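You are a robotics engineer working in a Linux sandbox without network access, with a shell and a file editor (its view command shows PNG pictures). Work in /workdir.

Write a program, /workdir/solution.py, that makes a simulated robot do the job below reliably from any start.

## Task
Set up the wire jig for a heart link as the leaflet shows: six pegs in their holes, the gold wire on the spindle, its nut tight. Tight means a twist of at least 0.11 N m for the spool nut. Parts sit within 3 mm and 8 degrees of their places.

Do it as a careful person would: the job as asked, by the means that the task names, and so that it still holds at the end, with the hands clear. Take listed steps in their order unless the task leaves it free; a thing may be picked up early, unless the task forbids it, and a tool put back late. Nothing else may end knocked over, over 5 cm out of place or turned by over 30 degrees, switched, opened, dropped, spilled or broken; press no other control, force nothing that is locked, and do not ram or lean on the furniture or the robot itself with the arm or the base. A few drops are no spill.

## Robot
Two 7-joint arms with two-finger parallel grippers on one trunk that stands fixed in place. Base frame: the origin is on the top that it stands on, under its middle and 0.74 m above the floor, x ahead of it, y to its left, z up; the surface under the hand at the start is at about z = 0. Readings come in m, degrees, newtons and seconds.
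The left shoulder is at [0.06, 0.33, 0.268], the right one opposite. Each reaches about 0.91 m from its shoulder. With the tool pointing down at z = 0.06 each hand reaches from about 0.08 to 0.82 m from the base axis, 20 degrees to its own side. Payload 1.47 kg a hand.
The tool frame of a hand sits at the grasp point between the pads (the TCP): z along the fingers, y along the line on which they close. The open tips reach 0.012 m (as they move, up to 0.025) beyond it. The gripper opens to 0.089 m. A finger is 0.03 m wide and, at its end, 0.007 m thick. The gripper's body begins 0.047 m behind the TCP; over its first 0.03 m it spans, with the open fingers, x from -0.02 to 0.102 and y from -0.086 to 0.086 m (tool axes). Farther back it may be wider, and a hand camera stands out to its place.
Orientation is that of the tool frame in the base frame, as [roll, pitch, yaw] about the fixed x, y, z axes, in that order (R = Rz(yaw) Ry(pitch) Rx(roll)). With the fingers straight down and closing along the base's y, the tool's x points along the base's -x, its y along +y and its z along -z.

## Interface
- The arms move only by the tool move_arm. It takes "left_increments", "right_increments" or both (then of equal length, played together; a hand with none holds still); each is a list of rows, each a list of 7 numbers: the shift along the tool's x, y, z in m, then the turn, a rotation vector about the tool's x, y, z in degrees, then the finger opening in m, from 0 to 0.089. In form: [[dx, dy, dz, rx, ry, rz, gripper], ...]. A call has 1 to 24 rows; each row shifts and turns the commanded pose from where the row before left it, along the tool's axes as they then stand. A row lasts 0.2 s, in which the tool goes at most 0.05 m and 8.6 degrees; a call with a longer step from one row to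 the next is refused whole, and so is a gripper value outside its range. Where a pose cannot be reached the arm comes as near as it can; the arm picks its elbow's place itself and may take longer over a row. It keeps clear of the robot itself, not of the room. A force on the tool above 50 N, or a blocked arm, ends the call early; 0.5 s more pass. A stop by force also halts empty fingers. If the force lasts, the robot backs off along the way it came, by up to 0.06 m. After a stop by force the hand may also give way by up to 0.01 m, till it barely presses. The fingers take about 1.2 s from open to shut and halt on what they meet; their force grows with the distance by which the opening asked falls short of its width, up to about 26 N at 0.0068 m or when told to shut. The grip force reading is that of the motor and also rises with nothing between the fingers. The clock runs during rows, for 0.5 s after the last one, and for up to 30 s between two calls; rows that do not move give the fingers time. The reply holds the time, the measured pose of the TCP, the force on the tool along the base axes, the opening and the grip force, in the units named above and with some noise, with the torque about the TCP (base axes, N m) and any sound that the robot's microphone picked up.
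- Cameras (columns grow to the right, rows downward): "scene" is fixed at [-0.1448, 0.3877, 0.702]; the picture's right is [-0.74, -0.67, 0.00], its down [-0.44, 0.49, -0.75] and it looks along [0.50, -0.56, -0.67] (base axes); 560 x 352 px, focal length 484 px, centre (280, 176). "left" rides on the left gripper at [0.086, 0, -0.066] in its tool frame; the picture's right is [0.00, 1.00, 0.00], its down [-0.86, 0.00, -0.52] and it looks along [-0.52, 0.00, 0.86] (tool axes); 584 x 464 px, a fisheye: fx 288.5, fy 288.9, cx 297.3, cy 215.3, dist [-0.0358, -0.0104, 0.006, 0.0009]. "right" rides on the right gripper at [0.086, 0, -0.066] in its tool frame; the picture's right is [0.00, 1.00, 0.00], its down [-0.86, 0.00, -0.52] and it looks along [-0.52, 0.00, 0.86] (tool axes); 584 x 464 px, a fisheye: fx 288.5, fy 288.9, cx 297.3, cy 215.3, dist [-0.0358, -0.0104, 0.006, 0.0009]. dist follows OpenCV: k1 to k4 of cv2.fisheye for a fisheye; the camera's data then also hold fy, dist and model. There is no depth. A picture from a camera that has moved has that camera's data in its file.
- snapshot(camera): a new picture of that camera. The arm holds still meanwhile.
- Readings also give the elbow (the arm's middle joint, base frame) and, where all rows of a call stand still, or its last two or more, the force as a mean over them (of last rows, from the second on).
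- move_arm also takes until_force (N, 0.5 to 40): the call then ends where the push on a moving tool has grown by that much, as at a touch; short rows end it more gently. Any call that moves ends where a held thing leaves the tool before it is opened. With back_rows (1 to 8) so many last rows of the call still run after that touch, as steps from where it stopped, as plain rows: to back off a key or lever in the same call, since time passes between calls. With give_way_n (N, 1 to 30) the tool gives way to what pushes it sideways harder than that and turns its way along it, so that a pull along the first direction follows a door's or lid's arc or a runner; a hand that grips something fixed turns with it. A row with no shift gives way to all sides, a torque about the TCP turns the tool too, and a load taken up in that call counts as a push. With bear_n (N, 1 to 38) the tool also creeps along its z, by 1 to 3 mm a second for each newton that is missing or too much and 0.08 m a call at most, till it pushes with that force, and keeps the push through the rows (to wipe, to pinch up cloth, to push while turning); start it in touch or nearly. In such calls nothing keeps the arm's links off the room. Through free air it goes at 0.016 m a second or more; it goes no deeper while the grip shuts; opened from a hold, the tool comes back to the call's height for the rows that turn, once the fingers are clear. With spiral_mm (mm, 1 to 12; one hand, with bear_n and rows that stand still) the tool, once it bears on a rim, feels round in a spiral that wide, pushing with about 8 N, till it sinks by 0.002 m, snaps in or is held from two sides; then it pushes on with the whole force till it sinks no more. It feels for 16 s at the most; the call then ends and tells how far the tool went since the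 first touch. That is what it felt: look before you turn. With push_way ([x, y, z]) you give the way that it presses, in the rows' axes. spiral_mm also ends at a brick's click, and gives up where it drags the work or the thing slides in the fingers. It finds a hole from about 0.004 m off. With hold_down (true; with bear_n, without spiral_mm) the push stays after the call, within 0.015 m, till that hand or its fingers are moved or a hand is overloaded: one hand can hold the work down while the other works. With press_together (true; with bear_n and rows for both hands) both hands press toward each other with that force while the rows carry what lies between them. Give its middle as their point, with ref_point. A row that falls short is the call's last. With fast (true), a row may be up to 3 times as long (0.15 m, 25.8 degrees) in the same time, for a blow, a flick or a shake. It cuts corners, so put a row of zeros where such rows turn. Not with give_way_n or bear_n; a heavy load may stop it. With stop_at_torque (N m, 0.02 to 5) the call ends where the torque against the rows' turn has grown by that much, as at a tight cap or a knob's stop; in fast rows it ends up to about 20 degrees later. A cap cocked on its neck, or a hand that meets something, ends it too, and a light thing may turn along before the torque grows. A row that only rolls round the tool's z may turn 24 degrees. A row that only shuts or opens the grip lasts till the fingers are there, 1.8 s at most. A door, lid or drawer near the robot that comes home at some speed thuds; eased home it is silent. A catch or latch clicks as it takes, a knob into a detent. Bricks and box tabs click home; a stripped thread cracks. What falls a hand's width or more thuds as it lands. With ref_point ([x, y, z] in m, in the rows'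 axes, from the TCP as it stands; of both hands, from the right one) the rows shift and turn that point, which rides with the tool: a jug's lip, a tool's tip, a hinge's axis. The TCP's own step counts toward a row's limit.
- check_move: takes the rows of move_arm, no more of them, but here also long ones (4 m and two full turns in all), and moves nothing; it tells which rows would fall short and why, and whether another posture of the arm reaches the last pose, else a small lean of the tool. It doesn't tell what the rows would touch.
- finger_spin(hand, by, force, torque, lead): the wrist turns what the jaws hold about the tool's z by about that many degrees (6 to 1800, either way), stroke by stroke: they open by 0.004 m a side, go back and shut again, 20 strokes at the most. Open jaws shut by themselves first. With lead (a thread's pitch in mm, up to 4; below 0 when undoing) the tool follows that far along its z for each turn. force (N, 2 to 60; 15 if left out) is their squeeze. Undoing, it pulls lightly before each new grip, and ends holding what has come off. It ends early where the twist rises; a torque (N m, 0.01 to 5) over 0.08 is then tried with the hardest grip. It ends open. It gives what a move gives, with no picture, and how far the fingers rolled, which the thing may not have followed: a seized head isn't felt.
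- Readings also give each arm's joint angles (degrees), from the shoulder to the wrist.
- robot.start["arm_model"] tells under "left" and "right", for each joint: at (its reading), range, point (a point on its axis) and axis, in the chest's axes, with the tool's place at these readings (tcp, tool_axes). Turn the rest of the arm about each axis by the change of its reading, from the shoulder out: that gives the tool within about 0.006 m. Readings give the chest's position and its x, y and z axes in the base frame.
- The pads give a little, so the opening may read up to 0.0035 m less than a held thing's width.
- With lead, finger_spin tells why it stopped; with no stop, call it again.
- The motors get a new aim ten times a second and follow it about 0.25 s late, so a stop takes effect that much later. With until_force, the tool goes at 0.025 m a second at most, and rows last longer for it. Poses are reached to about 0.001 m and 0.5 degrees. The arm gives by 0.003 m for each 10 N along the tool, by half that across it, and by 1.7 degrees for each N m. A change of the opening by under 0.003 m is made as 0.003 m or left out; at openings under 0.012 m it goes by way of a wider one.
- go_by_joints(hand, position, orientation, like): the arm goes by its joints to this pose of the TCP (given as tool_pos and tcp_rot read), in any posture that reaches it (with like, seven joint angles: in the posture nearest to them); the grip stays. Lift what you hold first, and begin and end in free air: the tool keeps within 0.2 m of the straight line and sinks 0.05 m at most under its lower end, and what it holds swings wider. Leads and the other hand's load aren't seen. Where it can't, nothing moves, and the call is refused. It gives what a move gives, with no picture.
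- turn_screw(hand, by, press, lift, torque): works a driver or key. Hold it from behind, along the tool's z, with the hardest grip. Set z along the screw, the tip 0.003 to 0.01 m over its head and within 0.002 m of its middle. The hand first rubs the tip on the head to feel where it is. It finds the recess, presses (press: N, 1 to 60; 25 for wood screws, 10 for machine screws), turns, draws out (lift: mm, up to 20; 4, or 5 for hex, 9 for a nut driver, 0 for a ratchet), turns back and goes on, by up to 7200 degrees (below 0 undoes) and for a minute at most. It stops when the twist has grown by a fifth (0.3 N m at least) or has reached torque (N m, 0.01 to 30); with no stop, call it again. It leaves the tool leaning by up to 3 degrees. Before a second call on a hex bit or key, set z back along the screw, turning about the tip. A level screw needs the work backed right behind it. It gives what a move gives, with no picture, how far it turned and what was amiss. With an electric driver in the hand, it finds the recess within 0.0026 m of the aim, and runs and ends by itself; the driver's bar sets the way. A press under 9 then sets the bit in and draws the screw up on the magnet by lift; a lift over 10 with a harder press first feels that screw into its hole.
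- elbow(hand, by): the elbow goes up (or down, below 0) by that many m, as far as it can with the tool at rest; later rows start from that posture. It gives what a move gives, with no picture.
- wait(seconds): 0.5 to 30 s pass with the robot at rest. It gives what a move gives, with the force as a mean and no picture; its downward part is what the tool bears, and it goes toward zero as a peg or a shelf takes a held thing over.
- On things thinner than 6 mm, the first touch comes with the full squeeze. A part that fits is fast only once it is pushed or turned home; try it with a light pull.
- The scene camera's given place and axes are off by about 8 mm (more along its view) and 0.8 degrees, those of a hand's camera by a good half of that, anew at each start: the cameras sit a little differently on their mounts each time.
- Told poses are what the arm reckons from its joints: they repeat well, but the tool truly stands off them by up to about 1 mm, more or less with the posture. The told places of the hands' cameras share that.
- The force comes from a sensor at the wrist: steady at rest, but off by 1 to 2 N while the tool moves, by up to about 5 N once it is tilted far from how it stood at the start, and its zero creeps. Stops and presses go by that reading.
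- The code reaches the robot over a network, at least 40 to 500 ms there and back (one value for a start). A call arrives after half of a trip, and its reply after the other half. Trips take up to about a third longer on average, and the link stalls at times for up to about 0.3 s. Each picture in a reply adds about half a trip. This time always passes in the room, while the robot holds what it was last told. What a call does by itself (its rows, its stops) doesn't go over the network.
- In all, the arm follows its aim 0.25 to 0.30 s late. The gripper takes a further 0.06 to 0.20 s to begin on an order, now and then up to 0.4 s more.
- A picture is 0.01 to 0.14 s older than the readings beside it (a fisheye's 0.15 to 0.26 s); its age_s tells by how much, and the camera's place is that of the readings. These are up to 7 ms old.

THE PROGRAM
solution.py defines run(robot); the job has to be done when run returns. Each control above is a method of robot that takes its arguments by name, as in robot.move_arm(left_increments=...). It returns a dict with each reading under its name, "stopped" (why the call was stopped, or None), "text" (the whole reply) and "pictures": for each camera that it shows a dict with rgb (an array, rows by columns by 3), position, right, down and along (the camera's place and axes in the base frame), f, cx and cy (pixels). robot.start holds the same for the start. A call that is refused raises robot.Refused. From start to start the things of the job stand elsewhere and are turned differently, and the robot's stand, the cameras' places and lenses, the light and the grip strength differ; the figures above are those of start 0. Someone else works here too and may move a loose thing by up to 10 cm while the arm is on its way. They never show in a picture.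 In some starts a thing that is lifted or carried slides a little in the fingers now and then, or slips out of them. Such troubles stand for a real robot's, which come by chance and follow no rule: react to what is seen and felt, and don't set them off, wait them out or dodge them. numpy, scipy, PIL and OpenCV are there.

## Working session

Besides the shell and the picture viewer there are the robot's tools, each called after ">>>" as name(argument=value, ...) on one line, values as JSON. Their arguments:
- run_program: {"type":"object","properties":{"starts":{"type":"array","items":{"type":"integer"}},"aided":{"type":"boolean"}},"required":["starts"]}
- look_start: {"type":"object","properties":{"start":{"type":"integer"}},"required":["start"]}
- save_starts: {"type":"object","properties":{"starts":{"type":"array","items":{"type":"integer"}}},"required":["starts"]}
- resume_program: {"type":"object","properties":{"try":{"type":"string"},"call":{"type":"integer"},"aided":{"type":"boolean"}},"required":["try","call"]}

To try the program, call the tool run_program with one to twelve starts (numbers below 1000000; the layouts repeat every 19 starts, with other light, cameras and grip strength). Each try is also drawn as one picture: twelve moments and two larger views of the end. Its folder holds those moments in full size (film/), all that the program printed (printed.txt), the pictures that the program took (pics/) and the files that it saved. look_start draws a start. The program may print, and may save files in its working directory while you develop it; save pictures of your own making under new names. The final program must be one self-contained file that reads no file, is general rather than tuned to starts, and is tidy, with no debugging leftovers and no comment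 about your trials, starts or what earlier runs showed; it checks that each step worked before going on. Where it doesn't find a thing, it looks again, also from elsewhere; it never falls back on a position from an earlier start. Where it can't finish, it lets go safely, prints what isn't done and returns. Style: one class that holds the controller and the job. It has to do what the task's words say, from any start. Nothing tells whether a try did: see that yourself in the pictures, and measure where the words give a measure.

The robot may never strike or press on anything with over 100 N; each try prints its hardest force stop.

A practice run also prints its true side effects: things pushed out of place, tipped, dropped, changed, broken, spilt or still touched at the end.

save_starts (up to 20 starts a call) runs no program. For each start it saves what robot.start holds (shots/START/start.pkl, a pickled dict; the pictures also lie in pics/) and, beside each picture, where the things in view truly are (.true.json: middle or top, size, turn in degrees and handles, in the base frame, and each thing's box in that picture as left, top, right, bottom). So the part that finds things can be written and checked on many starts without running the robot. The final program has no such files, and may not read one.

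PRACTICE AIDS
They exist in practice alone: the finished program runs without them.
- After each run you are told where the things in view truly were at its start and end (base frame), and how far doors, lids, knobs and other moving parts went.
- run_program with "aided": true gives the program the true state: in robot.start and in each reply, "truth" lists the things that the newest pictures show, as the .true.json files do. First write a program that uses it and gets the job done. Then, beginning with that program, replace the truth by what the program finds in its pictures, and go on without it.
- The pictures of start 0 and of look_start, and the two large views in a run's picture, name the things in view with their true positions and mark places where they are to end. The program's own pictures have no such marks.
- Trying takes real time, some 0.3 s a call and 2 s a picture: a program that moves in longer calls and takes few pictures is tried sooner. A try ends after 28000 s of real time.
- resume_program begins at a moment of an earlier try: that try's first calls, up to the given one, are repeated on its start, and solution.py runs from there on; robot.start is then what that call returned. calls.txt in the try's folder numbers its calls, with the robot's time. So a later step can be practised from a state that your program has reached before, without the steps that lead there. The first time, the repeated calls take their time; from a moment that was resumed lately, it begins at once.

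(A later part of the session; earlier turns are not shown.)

>>> run_program(starts=[209,210,211,212,213,214,215,216,217,218,219,220])

```text
start 209: the program ran to its end; ended at 958 s after 683 calls; force stops 0; side effects: none; picture: runs/032_start209/film.png
truly, at the start (base frame, m): large peg middle [0.235, 0.001, 0.022], turned -156.0 degrees; large peg middle [0.417, -0.067, 0.022], turned -140.0 degrees; slim peg middle [0.32, 0.115, 0.03], turned -90.0 degrees; slim peg middle [0.24, 0.17, 0.03], turned -90.0 degrees; medium peg middle [0.364, 0.159, 0.025], turned 45.0 degrees; medium peg middle [0.357, 0.104, 0.025], turned -18.0 degrees; jig spool middle [0.331, -0.279, 0.029], turned -52.0 degrees; spool nut middle [0.152, -0.336, 0.017], turned 31.0 degrees; leaflet middle [0.569, -0.152, 0.133], turned -91.0 degrees; wire jig middle [0.285, -0.13, 0.049], turned -90.0 degrees; work board middle [0.3, -0.13, 0.011], turned -90.0 degrees
truly, at the end (base frame, m): large peg middle [0.299, -0.113, 0.04], turned 99.0 degrees; large peg middle [0.299, -0.085, 0.04], turned 25.0 degrees; slim peg middle [0.271, -0.084, 0.046], turned -61.0 degrees; slim peg middle [0.27, -0.112, 0.046], turned 120.0 degrees; medium peg middle [0.242, -0.098, 0.043], turned 151.0 degrees; medium peg middle [0.327, -0.099, 0.043], turned -94.0 degrees; jig spool middle [0.284, -0.192, 0.057], turned -72.0 degrees; spool nut middle [0.284, -0.192, 0.085], turned -10.0 degrees; wire jig middle [0.284, -0.13, 0.049], turned -90.0 degrees; work board middle [0.3, -0.13, 0.011], turned -90.0 degrees; leaflet middle [0.569, -0.152, 0.133], turned -91.0 degrees
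Setback: the left arm fell short: stopped in row 6 (left hand): the held thing left the tool; the commanded pose is now the measured one.
The jig is set up and its nut is tight.

start 210: the program ran to its end; ended at 784 s after 437 calls; force stops 0; side effects: none; picture: runs/032_start210/film.png
truly, at the start (base frame, m): large peg middle [0.468, -0.138, 0.022], turned 140.0 degrees; large peg middle [0.449, 0.016, 0.022], turned -1.0 degrees; slim peg middle [0.37, 0.165, 0.03], turned -90.0 degrees; slim peg middle [0.29, 0.22, 0.03], turned -90.0 degrees; medium peg middle [0.431, 0.151, 0.025], turned 58.0 degrees; medium peg middle [0.399, 0.272, 0.025], turned -158.0 degrees; jig spool middle [0.462, -0.046, 0.029], turned -26.0 degrees; spool nut middle [0.256, -0.313, 0.017], turned -135.0 degrees; wire jig middle [0.335, -0.08, 0.049], turned -90.0 degrees; leaflet middle [0.614, -0.067, 0.133], turned -90.0 degrees; work board middle [0.35, -0.08, 0.011], turned -90.0 degrees
truly, at the end (base frame, m): large peg middle [0.349, -0.034, 0.04], turned -55.0 degrees; large peg middle [0.348, -0.062, 0.04], turned -91.0 degrees; slim peg middle [0.32, -0.062, 0.046], turned 30.0 degrees; slim peg middle [0.321, -0.034, 0.046], turned -30.0 degrees; medium peg middle [0.293, -0.048, 0.043], turned 162.0 degrees; medium peg middle [0.377, -0.048, 0.043], turned 127.0 degrees; jig spool middle [0.334, -0.142, 0.057], turned -26.0 degrees; spool nut middle [0.334, -0.142, 0.085], turned -126.0 degrees; wire jig middle [0.335, -0.08, 0.049], turned -90.0 degrees; work board middle [0.35, -0.08, 0.011], turned -90.0 degrees
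The jig is set up and its nut is tight.

start 211: the program ran to its end; ended at 804 s after 436 calls; force stops 0; side effects: none; picture: runs/032_start211/film.png
truly, at the start (base frame, m): large peg middle [0.437, -0.097, 0.022], turned 118.0 degrees; large peg middle [0.408, 0.036, 0.022], turned 179.0 degrees; slim peg middle [0.37, 0.115, 0.03], turned -90.0 degrees; slim peg middle [0.29, 0.17, 0.03], turned -90.0 degrees; medium peg middle [0.446, 0.195, 0.025], turned -12.0 degrees; medium peg middle [0.41, 0.133, 0.025], turned 138.0 degrees; jig spool middle [0.462, -0.326, 0.029], turned 160.0 degrees; spool nut middle [0.234, -0.416, 0.017], turned -171.0 degrees; wire jig middle [0.335, -0.13, 0.049], turned -90.0 degrees; work board middle [0.35, -0.13, 0.011], turned -90.0 degrees; leaflet middle [0.613, -0.134, 0.133], turned -90.0 degrees
truly, at the end (base frame, m): large peg middle [0.349, -0.084, 0.04], turned -107.0 degrees; large peg middle [0.349, -0.112, 0.04], turned 74.0 degrees; slim peg middle [0.321, -0.112, 0.046], turned 60.0 degrees; slim peg middle [0.321, -0.084, 0.046], turned -30.0 degrees; medium peg middle [0.377, -0.098, 0.043], turned -86.0 degrees; medium peg middle [0.293, -0.098, 0.043], turned -117.0 degrees; jig spool middle [0.335, -0.192, 0.057], turned 160.0 degrees; spool nut middle [0.335, -0.192, 0.085], turned -168.0 degrees; wire jig middle [0.335, -0.13, 0.049], turned -90.0 degrees; work board middle [0.35, -0.13, 0.011], turned -90.0 degrees; leaflet middle [0.613, -0.134, 0.133], turned -90.0 degrees
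The jig is set up and its nut is tight.

start 212: the program ran to its end; ended at 1291 s after 788 calls; force stops 0; side effects: none; picture: runs/032_start212/film.png
truly, at the start (base frame, m): large peg middle [0.393, 0.166, 0.022], turned 82.0 degrees; large peg middle [0.395, 0.088, 0.022], turned 102.0 degrees; slim peg middle [0.32, 0.215, 0.03], turned -90.0 degrees; slim peg middle [0.24, 0.27, 0.03], turned -90.0 degrees; medium peg middle [0.271, 0.23, 0.025], turned 124.0 degrees; medium peg middle [0.367, 0.288, 0.025], turned -80.0 degrees; jig spool middle [0.371, -0.209, 0.029], turned -80.0 degrees; spool nut middle [0.23, -0.287, 0.017], turned -117.0 degrees; leaflet middle [0.569, -0.044, 0.133], turned -90.0 degrees; wire jig middle [0.285, -0.03, 0.049], turned -90.0 degrees; work board middle [0.3, -0.03, 0.011], turned -90.0 degrees
truly, at the end (base frame, m): large peg middle [0.299, 0.015, 0.04], turned 87.0 degrees; large peg middle [0.299, -0.013, 0.04], turned 11.0 degrees; slim peg middle [0.27, -0.012, 0.046], turned 9.0 degrees; slim peg middle [0.271, 0.015, 0.046], turned 166.0 degrees; medium peg middle [0.327, 0.001, 0.043], turned 63.0 degrees; medium peg middle [0.242, 0.002, 0.043], turned 25.0 degrees; jig spool middle [0.284, -0.092, 0.057], turned -97.0 degrees; spool nut middle [0.284, -0.092, 0.085], turned -180.0 degrees
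Setback: the large peg isn't where it was seen.
Setback: the left arm fell short: stopped in row 3 (left hand): the held thing left the tool; the commanded pose is now the measured one.
Setback: the slim peg was hemmed in.
Setback: the left arm fell short: stopped in row 12 (left hand): the held thing left the tool; the commanded pose is now the measured one.
The jig is set up and its nut is tight.

start 213: the program ran to its end; ended at 760 s after 408 calls; force stops 0; side effects: none; picture: runs/032_start213/film.png
truly, at the start (base frame, m): large peg middle [0.291, 0.275, 0.022], turned -143.0 degrees; large peg middle [0.269, 0.219, 0.022], turned 125.0 degrees; slim peg middle [0.32, 0.315, 0.03], turned -90.0 degrees; slim peg middle [0.24, 0.37, 0.03], turned -90.0 degrees; medium peg middle [0.395, 0.394, 0.025], turned -136.0 degrees; medium peg middle [0.373, 0.348, 0.025], turned 104.0 degrees; jig spool middle [0.408, 0.159, 0.029], turned 104.0 degrees; spool nut middle [0.153, -0.143, 0.017], turned 23.0 degrees; leaflet middle [0.566, -0.014, 0.133], turned -90.0 degrees; wire jig middle [0.285, 0.07, 0.049], turned -90.0 degrees; work board middle [0.3, 0.07, 0.011], turned -90.0 degrees
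truly, at the end (base frame, m): large peg middle [0.299, 0.088, 0.04], turned 141.0 degrees; large peg middle [0.299, 0.116, 0.04], turned -175.0 degrees; slim peg middle [0.271, 0.088, 0.046], turned 59.0 degrees; slim peg middle [0.27, 0.116, 0.046], turned 104.0 degrees; medium peg middle [0.327, 0.101, 0.043], turned 149.0 degrees; medium peg middle [0.243, 0.102, 0.043], turned -152.0 degrees; jig spool middle [0.283, 0.008, 0.057], turned -76.0 degrees; spool nut middle [0.284, 0.008, 0.085], turned -129.0 degrees; teal t-shirt middle [0.137, -0.72, 0.022], its own corners (two of the hem, then the upper outer ends) [[0.086, -0.743, 0.003], [0.141, -0.714, 0.002], [0.169, -0.782, 0.001], [0.093, -0.605, 0.002]], the middle of its top edge [0.182, -0.685, 0.002], 22% lying open; work board middle [0.3, 0.07, 0.011], turned -90.0 degrees; wire jig middle [0.284, 0.07, 0.049], turned -90.0 degrees
The jig is set up and its nut is tight.

start 214: the program ran to its end; ended at 946 s after 501 calls; force stops 0; side effects: none; picture: runs/032_start214/film.png
truly, at the start (base frame, m): large peg middle [0.397, 0.059, 0.022], turned -51.0 degrees; large peg middle [0.449, -0.069, 0.022], turned -33.0 degrees; slim peg middle [0.37, 0.165, 0.03], turned -90.0 degrees; slim peg middle [0.29, 0.22, 0.03], turned -90.0 degrees; medium peg middle [0.313, 0.164, 0.025], turned -11.0 degrees; medium peg middle [0.427, 0.148, 0.025], turned 124.0 degrees; jig spool middle [0.463, -0.18, 0.029], turned 103.0 degrees; spool nut middle [0.192, -0.325, 0.012], turned -59.0 degrees; wire jig middle [0.335, -0.08, 0.049], turned -90.0 degrees; work board middle [0.35, -0.08, 0.011], turned -90.0 degrees; leaflet middle [0.615, -0.101, 0.133], turned -90.0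 degrees
truly, at the end (base frame, m): large peg middle [0.347, -0.037, 0.04], turned 127.0 degrees; large peg middle [0.346, -0.065, 0.04], turned 10.0 degrees; slim peg middle [0.318, -0.064, 0.046], turned 57.0 degrees; slim peg middle [0.319, -0.036, 0.046], turned -32.0 degrees; medium peg middle [0.375, -0.052, 0.043], turned -87.0 degrees; medium peg middle [0.291, -0.048, 0.043], turned -133.0 degrees; jig spool middle [0.329, -0.143, 0.057], turned 88.0 degrees; spool nut middle [0.329, -0.144, 0.085], turned 28.0 degrees; wire jig middle [0.331, -0.082, 0.049], turned -92.0 degrees; work board middle [0.35, -0.08, 0.011], turned -90.0 degrees
Setback: the spool isn't seen in its place.
The jig is set up and its nut is tight.

start 215: the program ran to its end; ended at 848 s after 484 calls; force stops 0; side effects: none; picture: runs/032_start215/film.png
truly, at the start (base frame, m): large peg middle [0.417, 0.186, 0.022], turned -88.0 degrees; large peg middle [0.328, 0.186, 0.022], turned -152.0 degrees; slim peg middle [0.37, 0.265, 0.03], turned -90.0 degrees; slim peg middle [0.29, 0.32, 0.03], turned -90.0 degrees; medium peg middle [0.325, 0.257, 0.025], turned -104.0 degrees; medium peg middle [0.395, 0.395, 0.025], turned -26.0 degrees; jig spool middle [0.364, -0.125, 0.029], turned 124.0 degrees; spool nut middle [0.286, -0.234, 0.017], turned 60.0 degrees; wire jig middle [0.335, 0.02, 0.049], turned -90.0 degrees; work board middle [0.35, 0.02, 0.011], turned -90.0 degrees; leaflet middle [0.615, 0.013, 0.133], turned -89.0 degrees
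truly, at the end (base frame, m): large peg middle [0.349, 0.038, 0.04], turned 107.0 degrees; large peg middle [0.349, 0.066, 0.04], turned -137.0 degrees; slim peg middle [0.321, 0.066, 0.046], turned -48.0 degrees; slim peg middle [0.321, 0.038, 0.046], turned 75.0 degrees; medium peg middle [0.377, 0.052, 0.043], turned -162.0 degrees; medium peg middle [0.293, 0.052, 0.043], turned -153.0 degrees; jig spool middle [0.335, -0.042, 0.057], turned 109.0 degrees; spool nut middle [0.335, -0.042, 0.085], turned 48.0 degrees; teal t-shirt middle [0.187, -0.77, 0.022], its own corners (two of the hem, then the upper outer ends) [[0.136, -0.793, 0.003], [0.191, -0.764, 0.002], [0.219, -0.832, 0.001], [0.143, -0.655, 0.002]], the middle of its top edge [0.232, -0.735, 0.002], 22% lying open
Setback: the left arm fell short: stopped in row 9 (left hand): the held thing left the tool; the commanded pose is now the measured one.
The jig is set up and its nut is tight.

start 216: the program ran to its end; ended at 314 s after 195 calls; force stops 0; side effects: wj lobe1 is still touched; picture: runs/032_start216/film.png
truly, at the start (base frame, m): large peg middle [0.392, 0.151, 0.022], turned -90.0 degrees; large peg middle [0.273, 0.24, 0.02], turned 91.0 degrees; slim peg middle [0.32, 0.265, 0.03], turned -90.0 degrees; slim peg middle [0.24, 0.32, 0.03], turned -90.0 degrees; medium peg middle [0.373, 0.368, 0.025], turned 70.0 degrees; medium peg middle [0.273, 0.353, 0.025], turned 123.0 degrees; jig spool middle [0.287, -0.15, 0.029], turned 71.0 degrees; spool nut middle [0.166, -0.234, 0.017], turned 120.0 degrees; leaflet middle [0.57, 0.02, 0.133], turned -90.0 degrees; wire jig middle [0.285, 0.02, 0.049], turned -90.0 degrees; work board middle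 [0.3, 0.02, 0.011], turned -90.0 degrees
truly, at the end (base frame, m): large peg middle [0.299, 0.038, 0.04], turned -165.0 degrees; large peg middle [0.33, 0.434, 0.225], turned -83.0 degrees; slim peg middle [0.32, 0.265, 0.03], turned -90.0 degrees; slim peg middle [0.24, 0.32, 0.03], turned -90.0 degrees; medium peg middle [0.373, 0.368, 0.025], turned 70.0 degrees; medium peg middle [0.273, 0.353, 0.025], turned 123.0 degrees; jig spool middle [0.287, -0.15, 0.029], turned 71.0 degrees; spool nut middle [0.166, -0.234, 0.017], turned 120.0 degrees; teal t-shirt middle [0.137, -0.77, 0.022], its own corners (two of the hem, then the upper outer ends) [[0.086, -0.793, 0.003], [0.141, -0.764, 0.002], [0.169, -0.832, 0.001], [0.093, -0.655, 0.002]], the middle of its top edge [0.182, -0.735, 0.002], 22% lying open
Setback: the left arm fell short: out of reach.
Setback: it found no way there; nothing moved.
Setback: it found no way there; nothing moved.
Setback: it found no way there; nothing moved.
Setback: it found no way there; nothing moved.
Setback: it found no way there; nothing moved.
Setback: it found no way there; nothing moved.
Setback: it found no way there; nothing moved.
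Setback: it found no way there; nothing moved.
Setback: it found no way there; nothing moved.
Setback: it found no way there; nothing moved.
Setback: it found no way there; nothing moved.
Not done: large peg, slim peg, slim peg, medium peg, medium peg, spool, spool nut.

start 217: the program ran to its end; ended at 855 s after 490 calls; force stops 0; side effects: none; picture: runs/032_start217/film.png
truly, at the start (base frame, m): large peg middle [0.327, 0.014, 0.02], turned -180.0 degrees; large peg middle [0.248, 0.015, 0.022], turned -177.0 degrees; slim peg middle [0.32, 0.115, 0.03], turned -90.0 degrees; slim peg middle [0.24, 0.17, 0.03], turned -90.0 degrees; medium peg middle [0.399, 0.207, 0.025], turned 123.0 degrees; medium peg middle [0.303, 0.253, 0.025], turned -67.0 degrees; jig spool middle [0.401, -0.211, 0.029], turned 75.0 degrees; spool nut middle [0.193, -0.32, 0.017], turned -109.0 degrees; leaflet middle [0.565, -0.163, 0.133], turned -90.0 degrees; wire jig middle [0.285, -0.13, 0.049], turned -90.0 degrees; work board middle [0.3, -0.13, 0.011], turned -90.0 degrees
truly, at the end (base frame, m): large peg middle [0.299, -0.084, 0.04], turned 45.0 degrees; large peg middle [0.299, -0.112, 0.04], turned 78.0 degrees; slim peg middle [0.271, -0.084, 0.046], turned -45.0 degrees; slim peg middle [0.271, -0.112, 0.046], turned 106.0 degrees; medium peg middle [0.327, -0.098, 0.043], turned 48.0 degrees; medium peg middle [0.243, -0.098, 0.043], turned 38.0 degrees; jig spool middle [0.285, -0.191, 0.057], turned 60.0 degrees; spool nut middle [0.285, -0.192, 0.085], turned -146.0 degrees; wire jig middle [0.285, -0.13, 0.049], turned -90.0 degrees; leaflet middle [0.565, -0.163, 0.133], turned -90.0 degrees; work board middle [0.3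, -0.13, 0.011], turned -90.0 degrees
The jig is set up and its nut is tight.

start 218: the program ran to its end; ended at 778 s after 395 calls; force stops 0; side effects: none; picture: runs/032_start218/film.png
truly, at the start (base frame, m): large peg middle [0.416, 0.25, 0.022], turned 104.0 degrees; large peg middle [0.464, 0.284, 0.022], turned 98.0 degrees; slim peg middle [0.37, 0.315, 0.03], turned -90.0 degrees; slim peg middle [0.29, 0.37, 0.03], turned -90.0 degrees; medium peg middle [0.395, 0.341, 0.025], turned 127.0 degrees; medium peg middle [0.316, 0.381, 0.025], turned 111.0 degrees; jig spool middle [0.377, -0.104, 0.029], turned 152.0 degrees; spool nut middle [0.23, -0.188, 0.017], turned 48.0 degrees; wire jig middle [0.335, 0.07, 0.049], turned -90.0 degrees; work board middle [0.35, 0.07, 0.011], turned -90.0 degrees; leaflet middle [0.62, 0.07, 0.133], turned -90.0 degrees
truly, at the end (base frame, m): large peg middle [0.348, 0.088, 0.04], turned -62.0 degrees; large peg middle [0.349, 0.116, 0.04], turned 112.0 degrees; slim peg middle [0.321, 0.088, 0.046], turned 45.0 degrees; slim peg middle [0.321, 0.116, 0.046], turned -45.0 degrees; medium peg middle [0.377, 0.101, 0.043], turned 52.0 degrees; medium peg middle [0.293, 0.102, 0.043], turned -144.0 degrees; jig spool middle [0.334, 0.008, 0.057], turned 136.0 degrees; spool nut middle [0.334, 0.008, 0.085], turned 36.0 degrees; teal t-shirt middle [0.187, -0.72, 0.022], its own corners (two of the hem, then the upper outer ends) [[0.137, -0.743, 0.003], [0.191, -0.714, 0.002], [0.22, -0.782, 0.001], [0.143, -0.605, 0.002]], the middle of its top edge [0.232, -0.685, 0.002], 22% lying open; wire jig middle [0.334, 0.07, 0.049], turned -90.0 degrees; work board middle [0.35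, 0.07, 0.011], turned -90.0 degrees
The jig is set up and its nut is tight.

start 219: the program ran to its end; ended at 857 s after 482 calls; force stops 0; side effects: none; picture: runs/032_start219/film.png
truly, at the start (base frame, m): large peg middle [0.265, 0.219, 0.022], turned 57.0 degrees; large peg middle [0.309, 0.203, 0.022], turned 6.0 degrees; slim peg middle [0.32, 0.315, 0.03], turned -90.0 degrees; slim peg middle [0.24, 0.37, 0.03], turned -90.0 degrees; medium peg middle [0.289, 0.424, 0.025], turned 150.0 degrees; medium peg middle [0.417, 0.354, 0.025], turned 34.0 degrees; jig spool middle [0.268, -0.115, 0.029], turned 177.0 degrees; spool nut middle [0.214, -0.219, 0.017], turned 65.0 degrees; leaflet middle [0.57, 0.07, 0.133], turned -90.0 degrees; wire jig middle [0.285, 0.07, 0.049], turned -90.0 degrees; work board middle [0.3, 0.07, 0.011], turned -90.0 degrees
truly, at the end (base frame, m): large peg middle [0.299, 0.115, 0.04], turned 134.0 degrees; large peg middle [0.298, 0.087, 0.04], turned -116.0 degrees; slim peg middle [0.271, 0.115, 0.046], turned -64.0 degrees; slim peg middle [0.27, 0.087, 0.046], turned 75.0 degrees; medium peg middle [0.243, 0.101, 0.043], turned -105.0 degrees; medium peg middle [0.327, 0.101, 0.043], turned -45.0 degrees; jig spool middle [0.284, 0.007, 0.057], turned 161.0 degrees; spool nut middle [0.284, 0.007, 0.085], turned 175.0 degrees; teal t-shirt middle [0.137, -0.72, 0.022], its own corners (two of the hem, then the upper outer ends) [[0.086, -0.743, 0.003], [0.141, -0.714, 0.002], [0.169, -0.782, 0.001], [0.093, -0.605, 0.002]], the middle of its top edge [0.182, -0.685, 0.002], 22% lying open; work board middle [0.3, 0.07, 0.011], turned -90.0 degrees; wire jig middle [0.285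, 0.069, 0.049], turned -90.0 degrees
Setback: the left arm fell short: stopped in row 10 (left hand): the held thing left the tool; the commanded pose is now the measured one.
The jig is set up and its nut is tight.

start 220: the program ran to its end; ended at 890 s after 503 calls; force stops 0; side effects: none; picture: runs/032_start220/film.png
truly, at the start (base frame, m): large peg middle [0.456, -0.163, 0.022], turned -117.0 degrees; large peg middle [0.338, 0.104, 0.02], turned 88.0 degrees; slim peg middle [0.37, 0.165, 0.03], turned -90.0 degrees; slim peg middle [0.29, 0.22, 0.03], turned -90.0 degrees; medium peg middle [0.322, 0.242, 0.025], turned -89.0 degrees; medium peg middle [0.375, 0.3, 0.025], turned -112.0 degrees; jig spool middle [0.284, -0.238, 0.029], turned 170.0 degrees; spool nut middle [0.221, -0.29, 0.017], turned -116.0 degrees; wire jig middle [0.335, -0.08, 0.049], turned -90.0 degrees; leaflet middle [0.62, -0.08, 0.133], turned -90.0 degrees; work board middle [0.35, -0.08, 0.011], turned -90.0 degrees
truly, at the end (base frame, m): large peg middle [0.349, -0.062, 0.04], turned -87.0 degrees; large peg middle [0.349, -0.034, 0.04], turned -41.0 degrees; slim peg middle [0.321, -0.034, 0.046], turned -46.0 degrees; slim peg middle [0.321, -0.062, 0.046], turned 46.0 degrees; medium peg middle [0.377, -0.048, 0.043], turned -165.0 degrees; medium peg middle [0.293, -0.048, 0.043], turned -7.0 degrees; jig spool middle [0.335, -0.142, 0.057], turned 169.0 degrees; spool nut middle [0.335, -0.142, 0.085], turned -113.0 degrees; wire jig middle [0.335, -0.08, 0.049], turned -90.0 degrees; work board middle [0.35, -0.08, 0.011], turned -90.0 degrees
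Setback: the spool nut isn't where it was seen.
The jig is set up and its nut is tight.
```

```bash
cd /workdir && ls runs | tail -15 && cat runs/032_start216/printed.txt && wc -l src/*.py && grep -n "" runs/032_start216/calls.txt | cut -c1-220 | tail -70
```

```text
030_start118
030_start81
031_start113
032_start209
032_start210
032_start211
032_start212
032_start213
032_start214
032_start215
032_start216
032_start217
032_start218
032_start219
032_start220
Setback: the left arm fell short: out of reach.
Setback: it found no way there; nothing moved.
Setback: it found no way there; nothing moved.
Setback: it found no way there; nothing moved.
Setback: it found no way there; nothing moved.
Setback: it found no way there; nothing moved.
Setback: it found no way there; nothing moved.
Setback: it found no way there; nothing moved.
Setback: it found no way there; nothing moved.
Setback: it found no way there; nothing moved.
Setback: it found no way there; nothing moved.
Setback: it found no way there; nothing moved.
Not done: large peg, slim peg, slim peg, medium peg, medium peg, spool, spool nut.
  542 src/p0.py
  286 src/p1.py
  575 src/p2.py
 1403 total
115:115 205.5 s move_arm
116:116 207.4 s move_arm
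117:117 208.5 s wait
118:118 208.6 s snapshot
119:119 212.0 s move_arm
120:120 212.8 s move_arm
121:121 213.9 s wait
122:122 214.1 s snapshot
123:123 217.1 s check_move
124:124 217.2 s check_move
125:125 218.3 s move_arm
126:126 219.2 s move_arm
127:127 223.2 s move_arm
128:128 224.1 s move_arm
129:129 225.2 s wait
130:130 225.3 s snapshot
131:131 227.9 s check_move
132:132 228.0 s check_move
133:133 228.9 s move_arm
134:134 230.1 s move_arm
135:135 230.9 s move_arm
136:136 231.8 s move_arm
137:137 235.2 s move_arm
138:138 236.3 s wait
139:139 236.4 s snapshot
140:140 238.0 s move_arm
141:141 239.1 s wait
142:142 240.8 s move_arm
143:143 241.3 s check_move
144:144 242.4 s move_arm
145:145 243.6 s move_arm
146:146 249.3 s move_arm
147:147 253.3 s move_arm
148:148 254.8 s move_arm
149:149 256.0 s move_arm
150:150 257.6 s move_arm
151:151 258.6 s move_arm
152:152 265.4 s move_arm
153:153 266.6 s move_arm
154:154 267.7 s wait
155:155 267.9 s snapshot
156:156 268.4 s check_move
157:157 269.7 s move_arm
158:158 271.3 s move_arm
159:159 272.4 s wait
160:160 272.5 s snapshot
161:161 273.5 s check_move
162:162 274.7 s move_arm
163:163 275.5 s move_arm
164:164 279.0 s move_arm
165:165 280.1 s wait
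166:166 280.2 s snapshot
167:167 281.7 s move_arm
168:168 282.8 s wait
169:169 284.5 s move_arm
170:170 285.7 s move_arm
171:171 289.7 s move_arm
172:172 291.3 s wait
173:173 292.2 s move_arm
174:174 296.3 s move_arm
175:175 298.0 s wait
176:176 299.8 s wait
177:177 301.6 s wait
178:178 303.4 s wait
179:179 305.1 s wait
180:180 306.9 s wait
181:181 308.7 s wait
182:182 310.5 s wait
183:183 312.3 s wait
184:184 314.1 s wait
```

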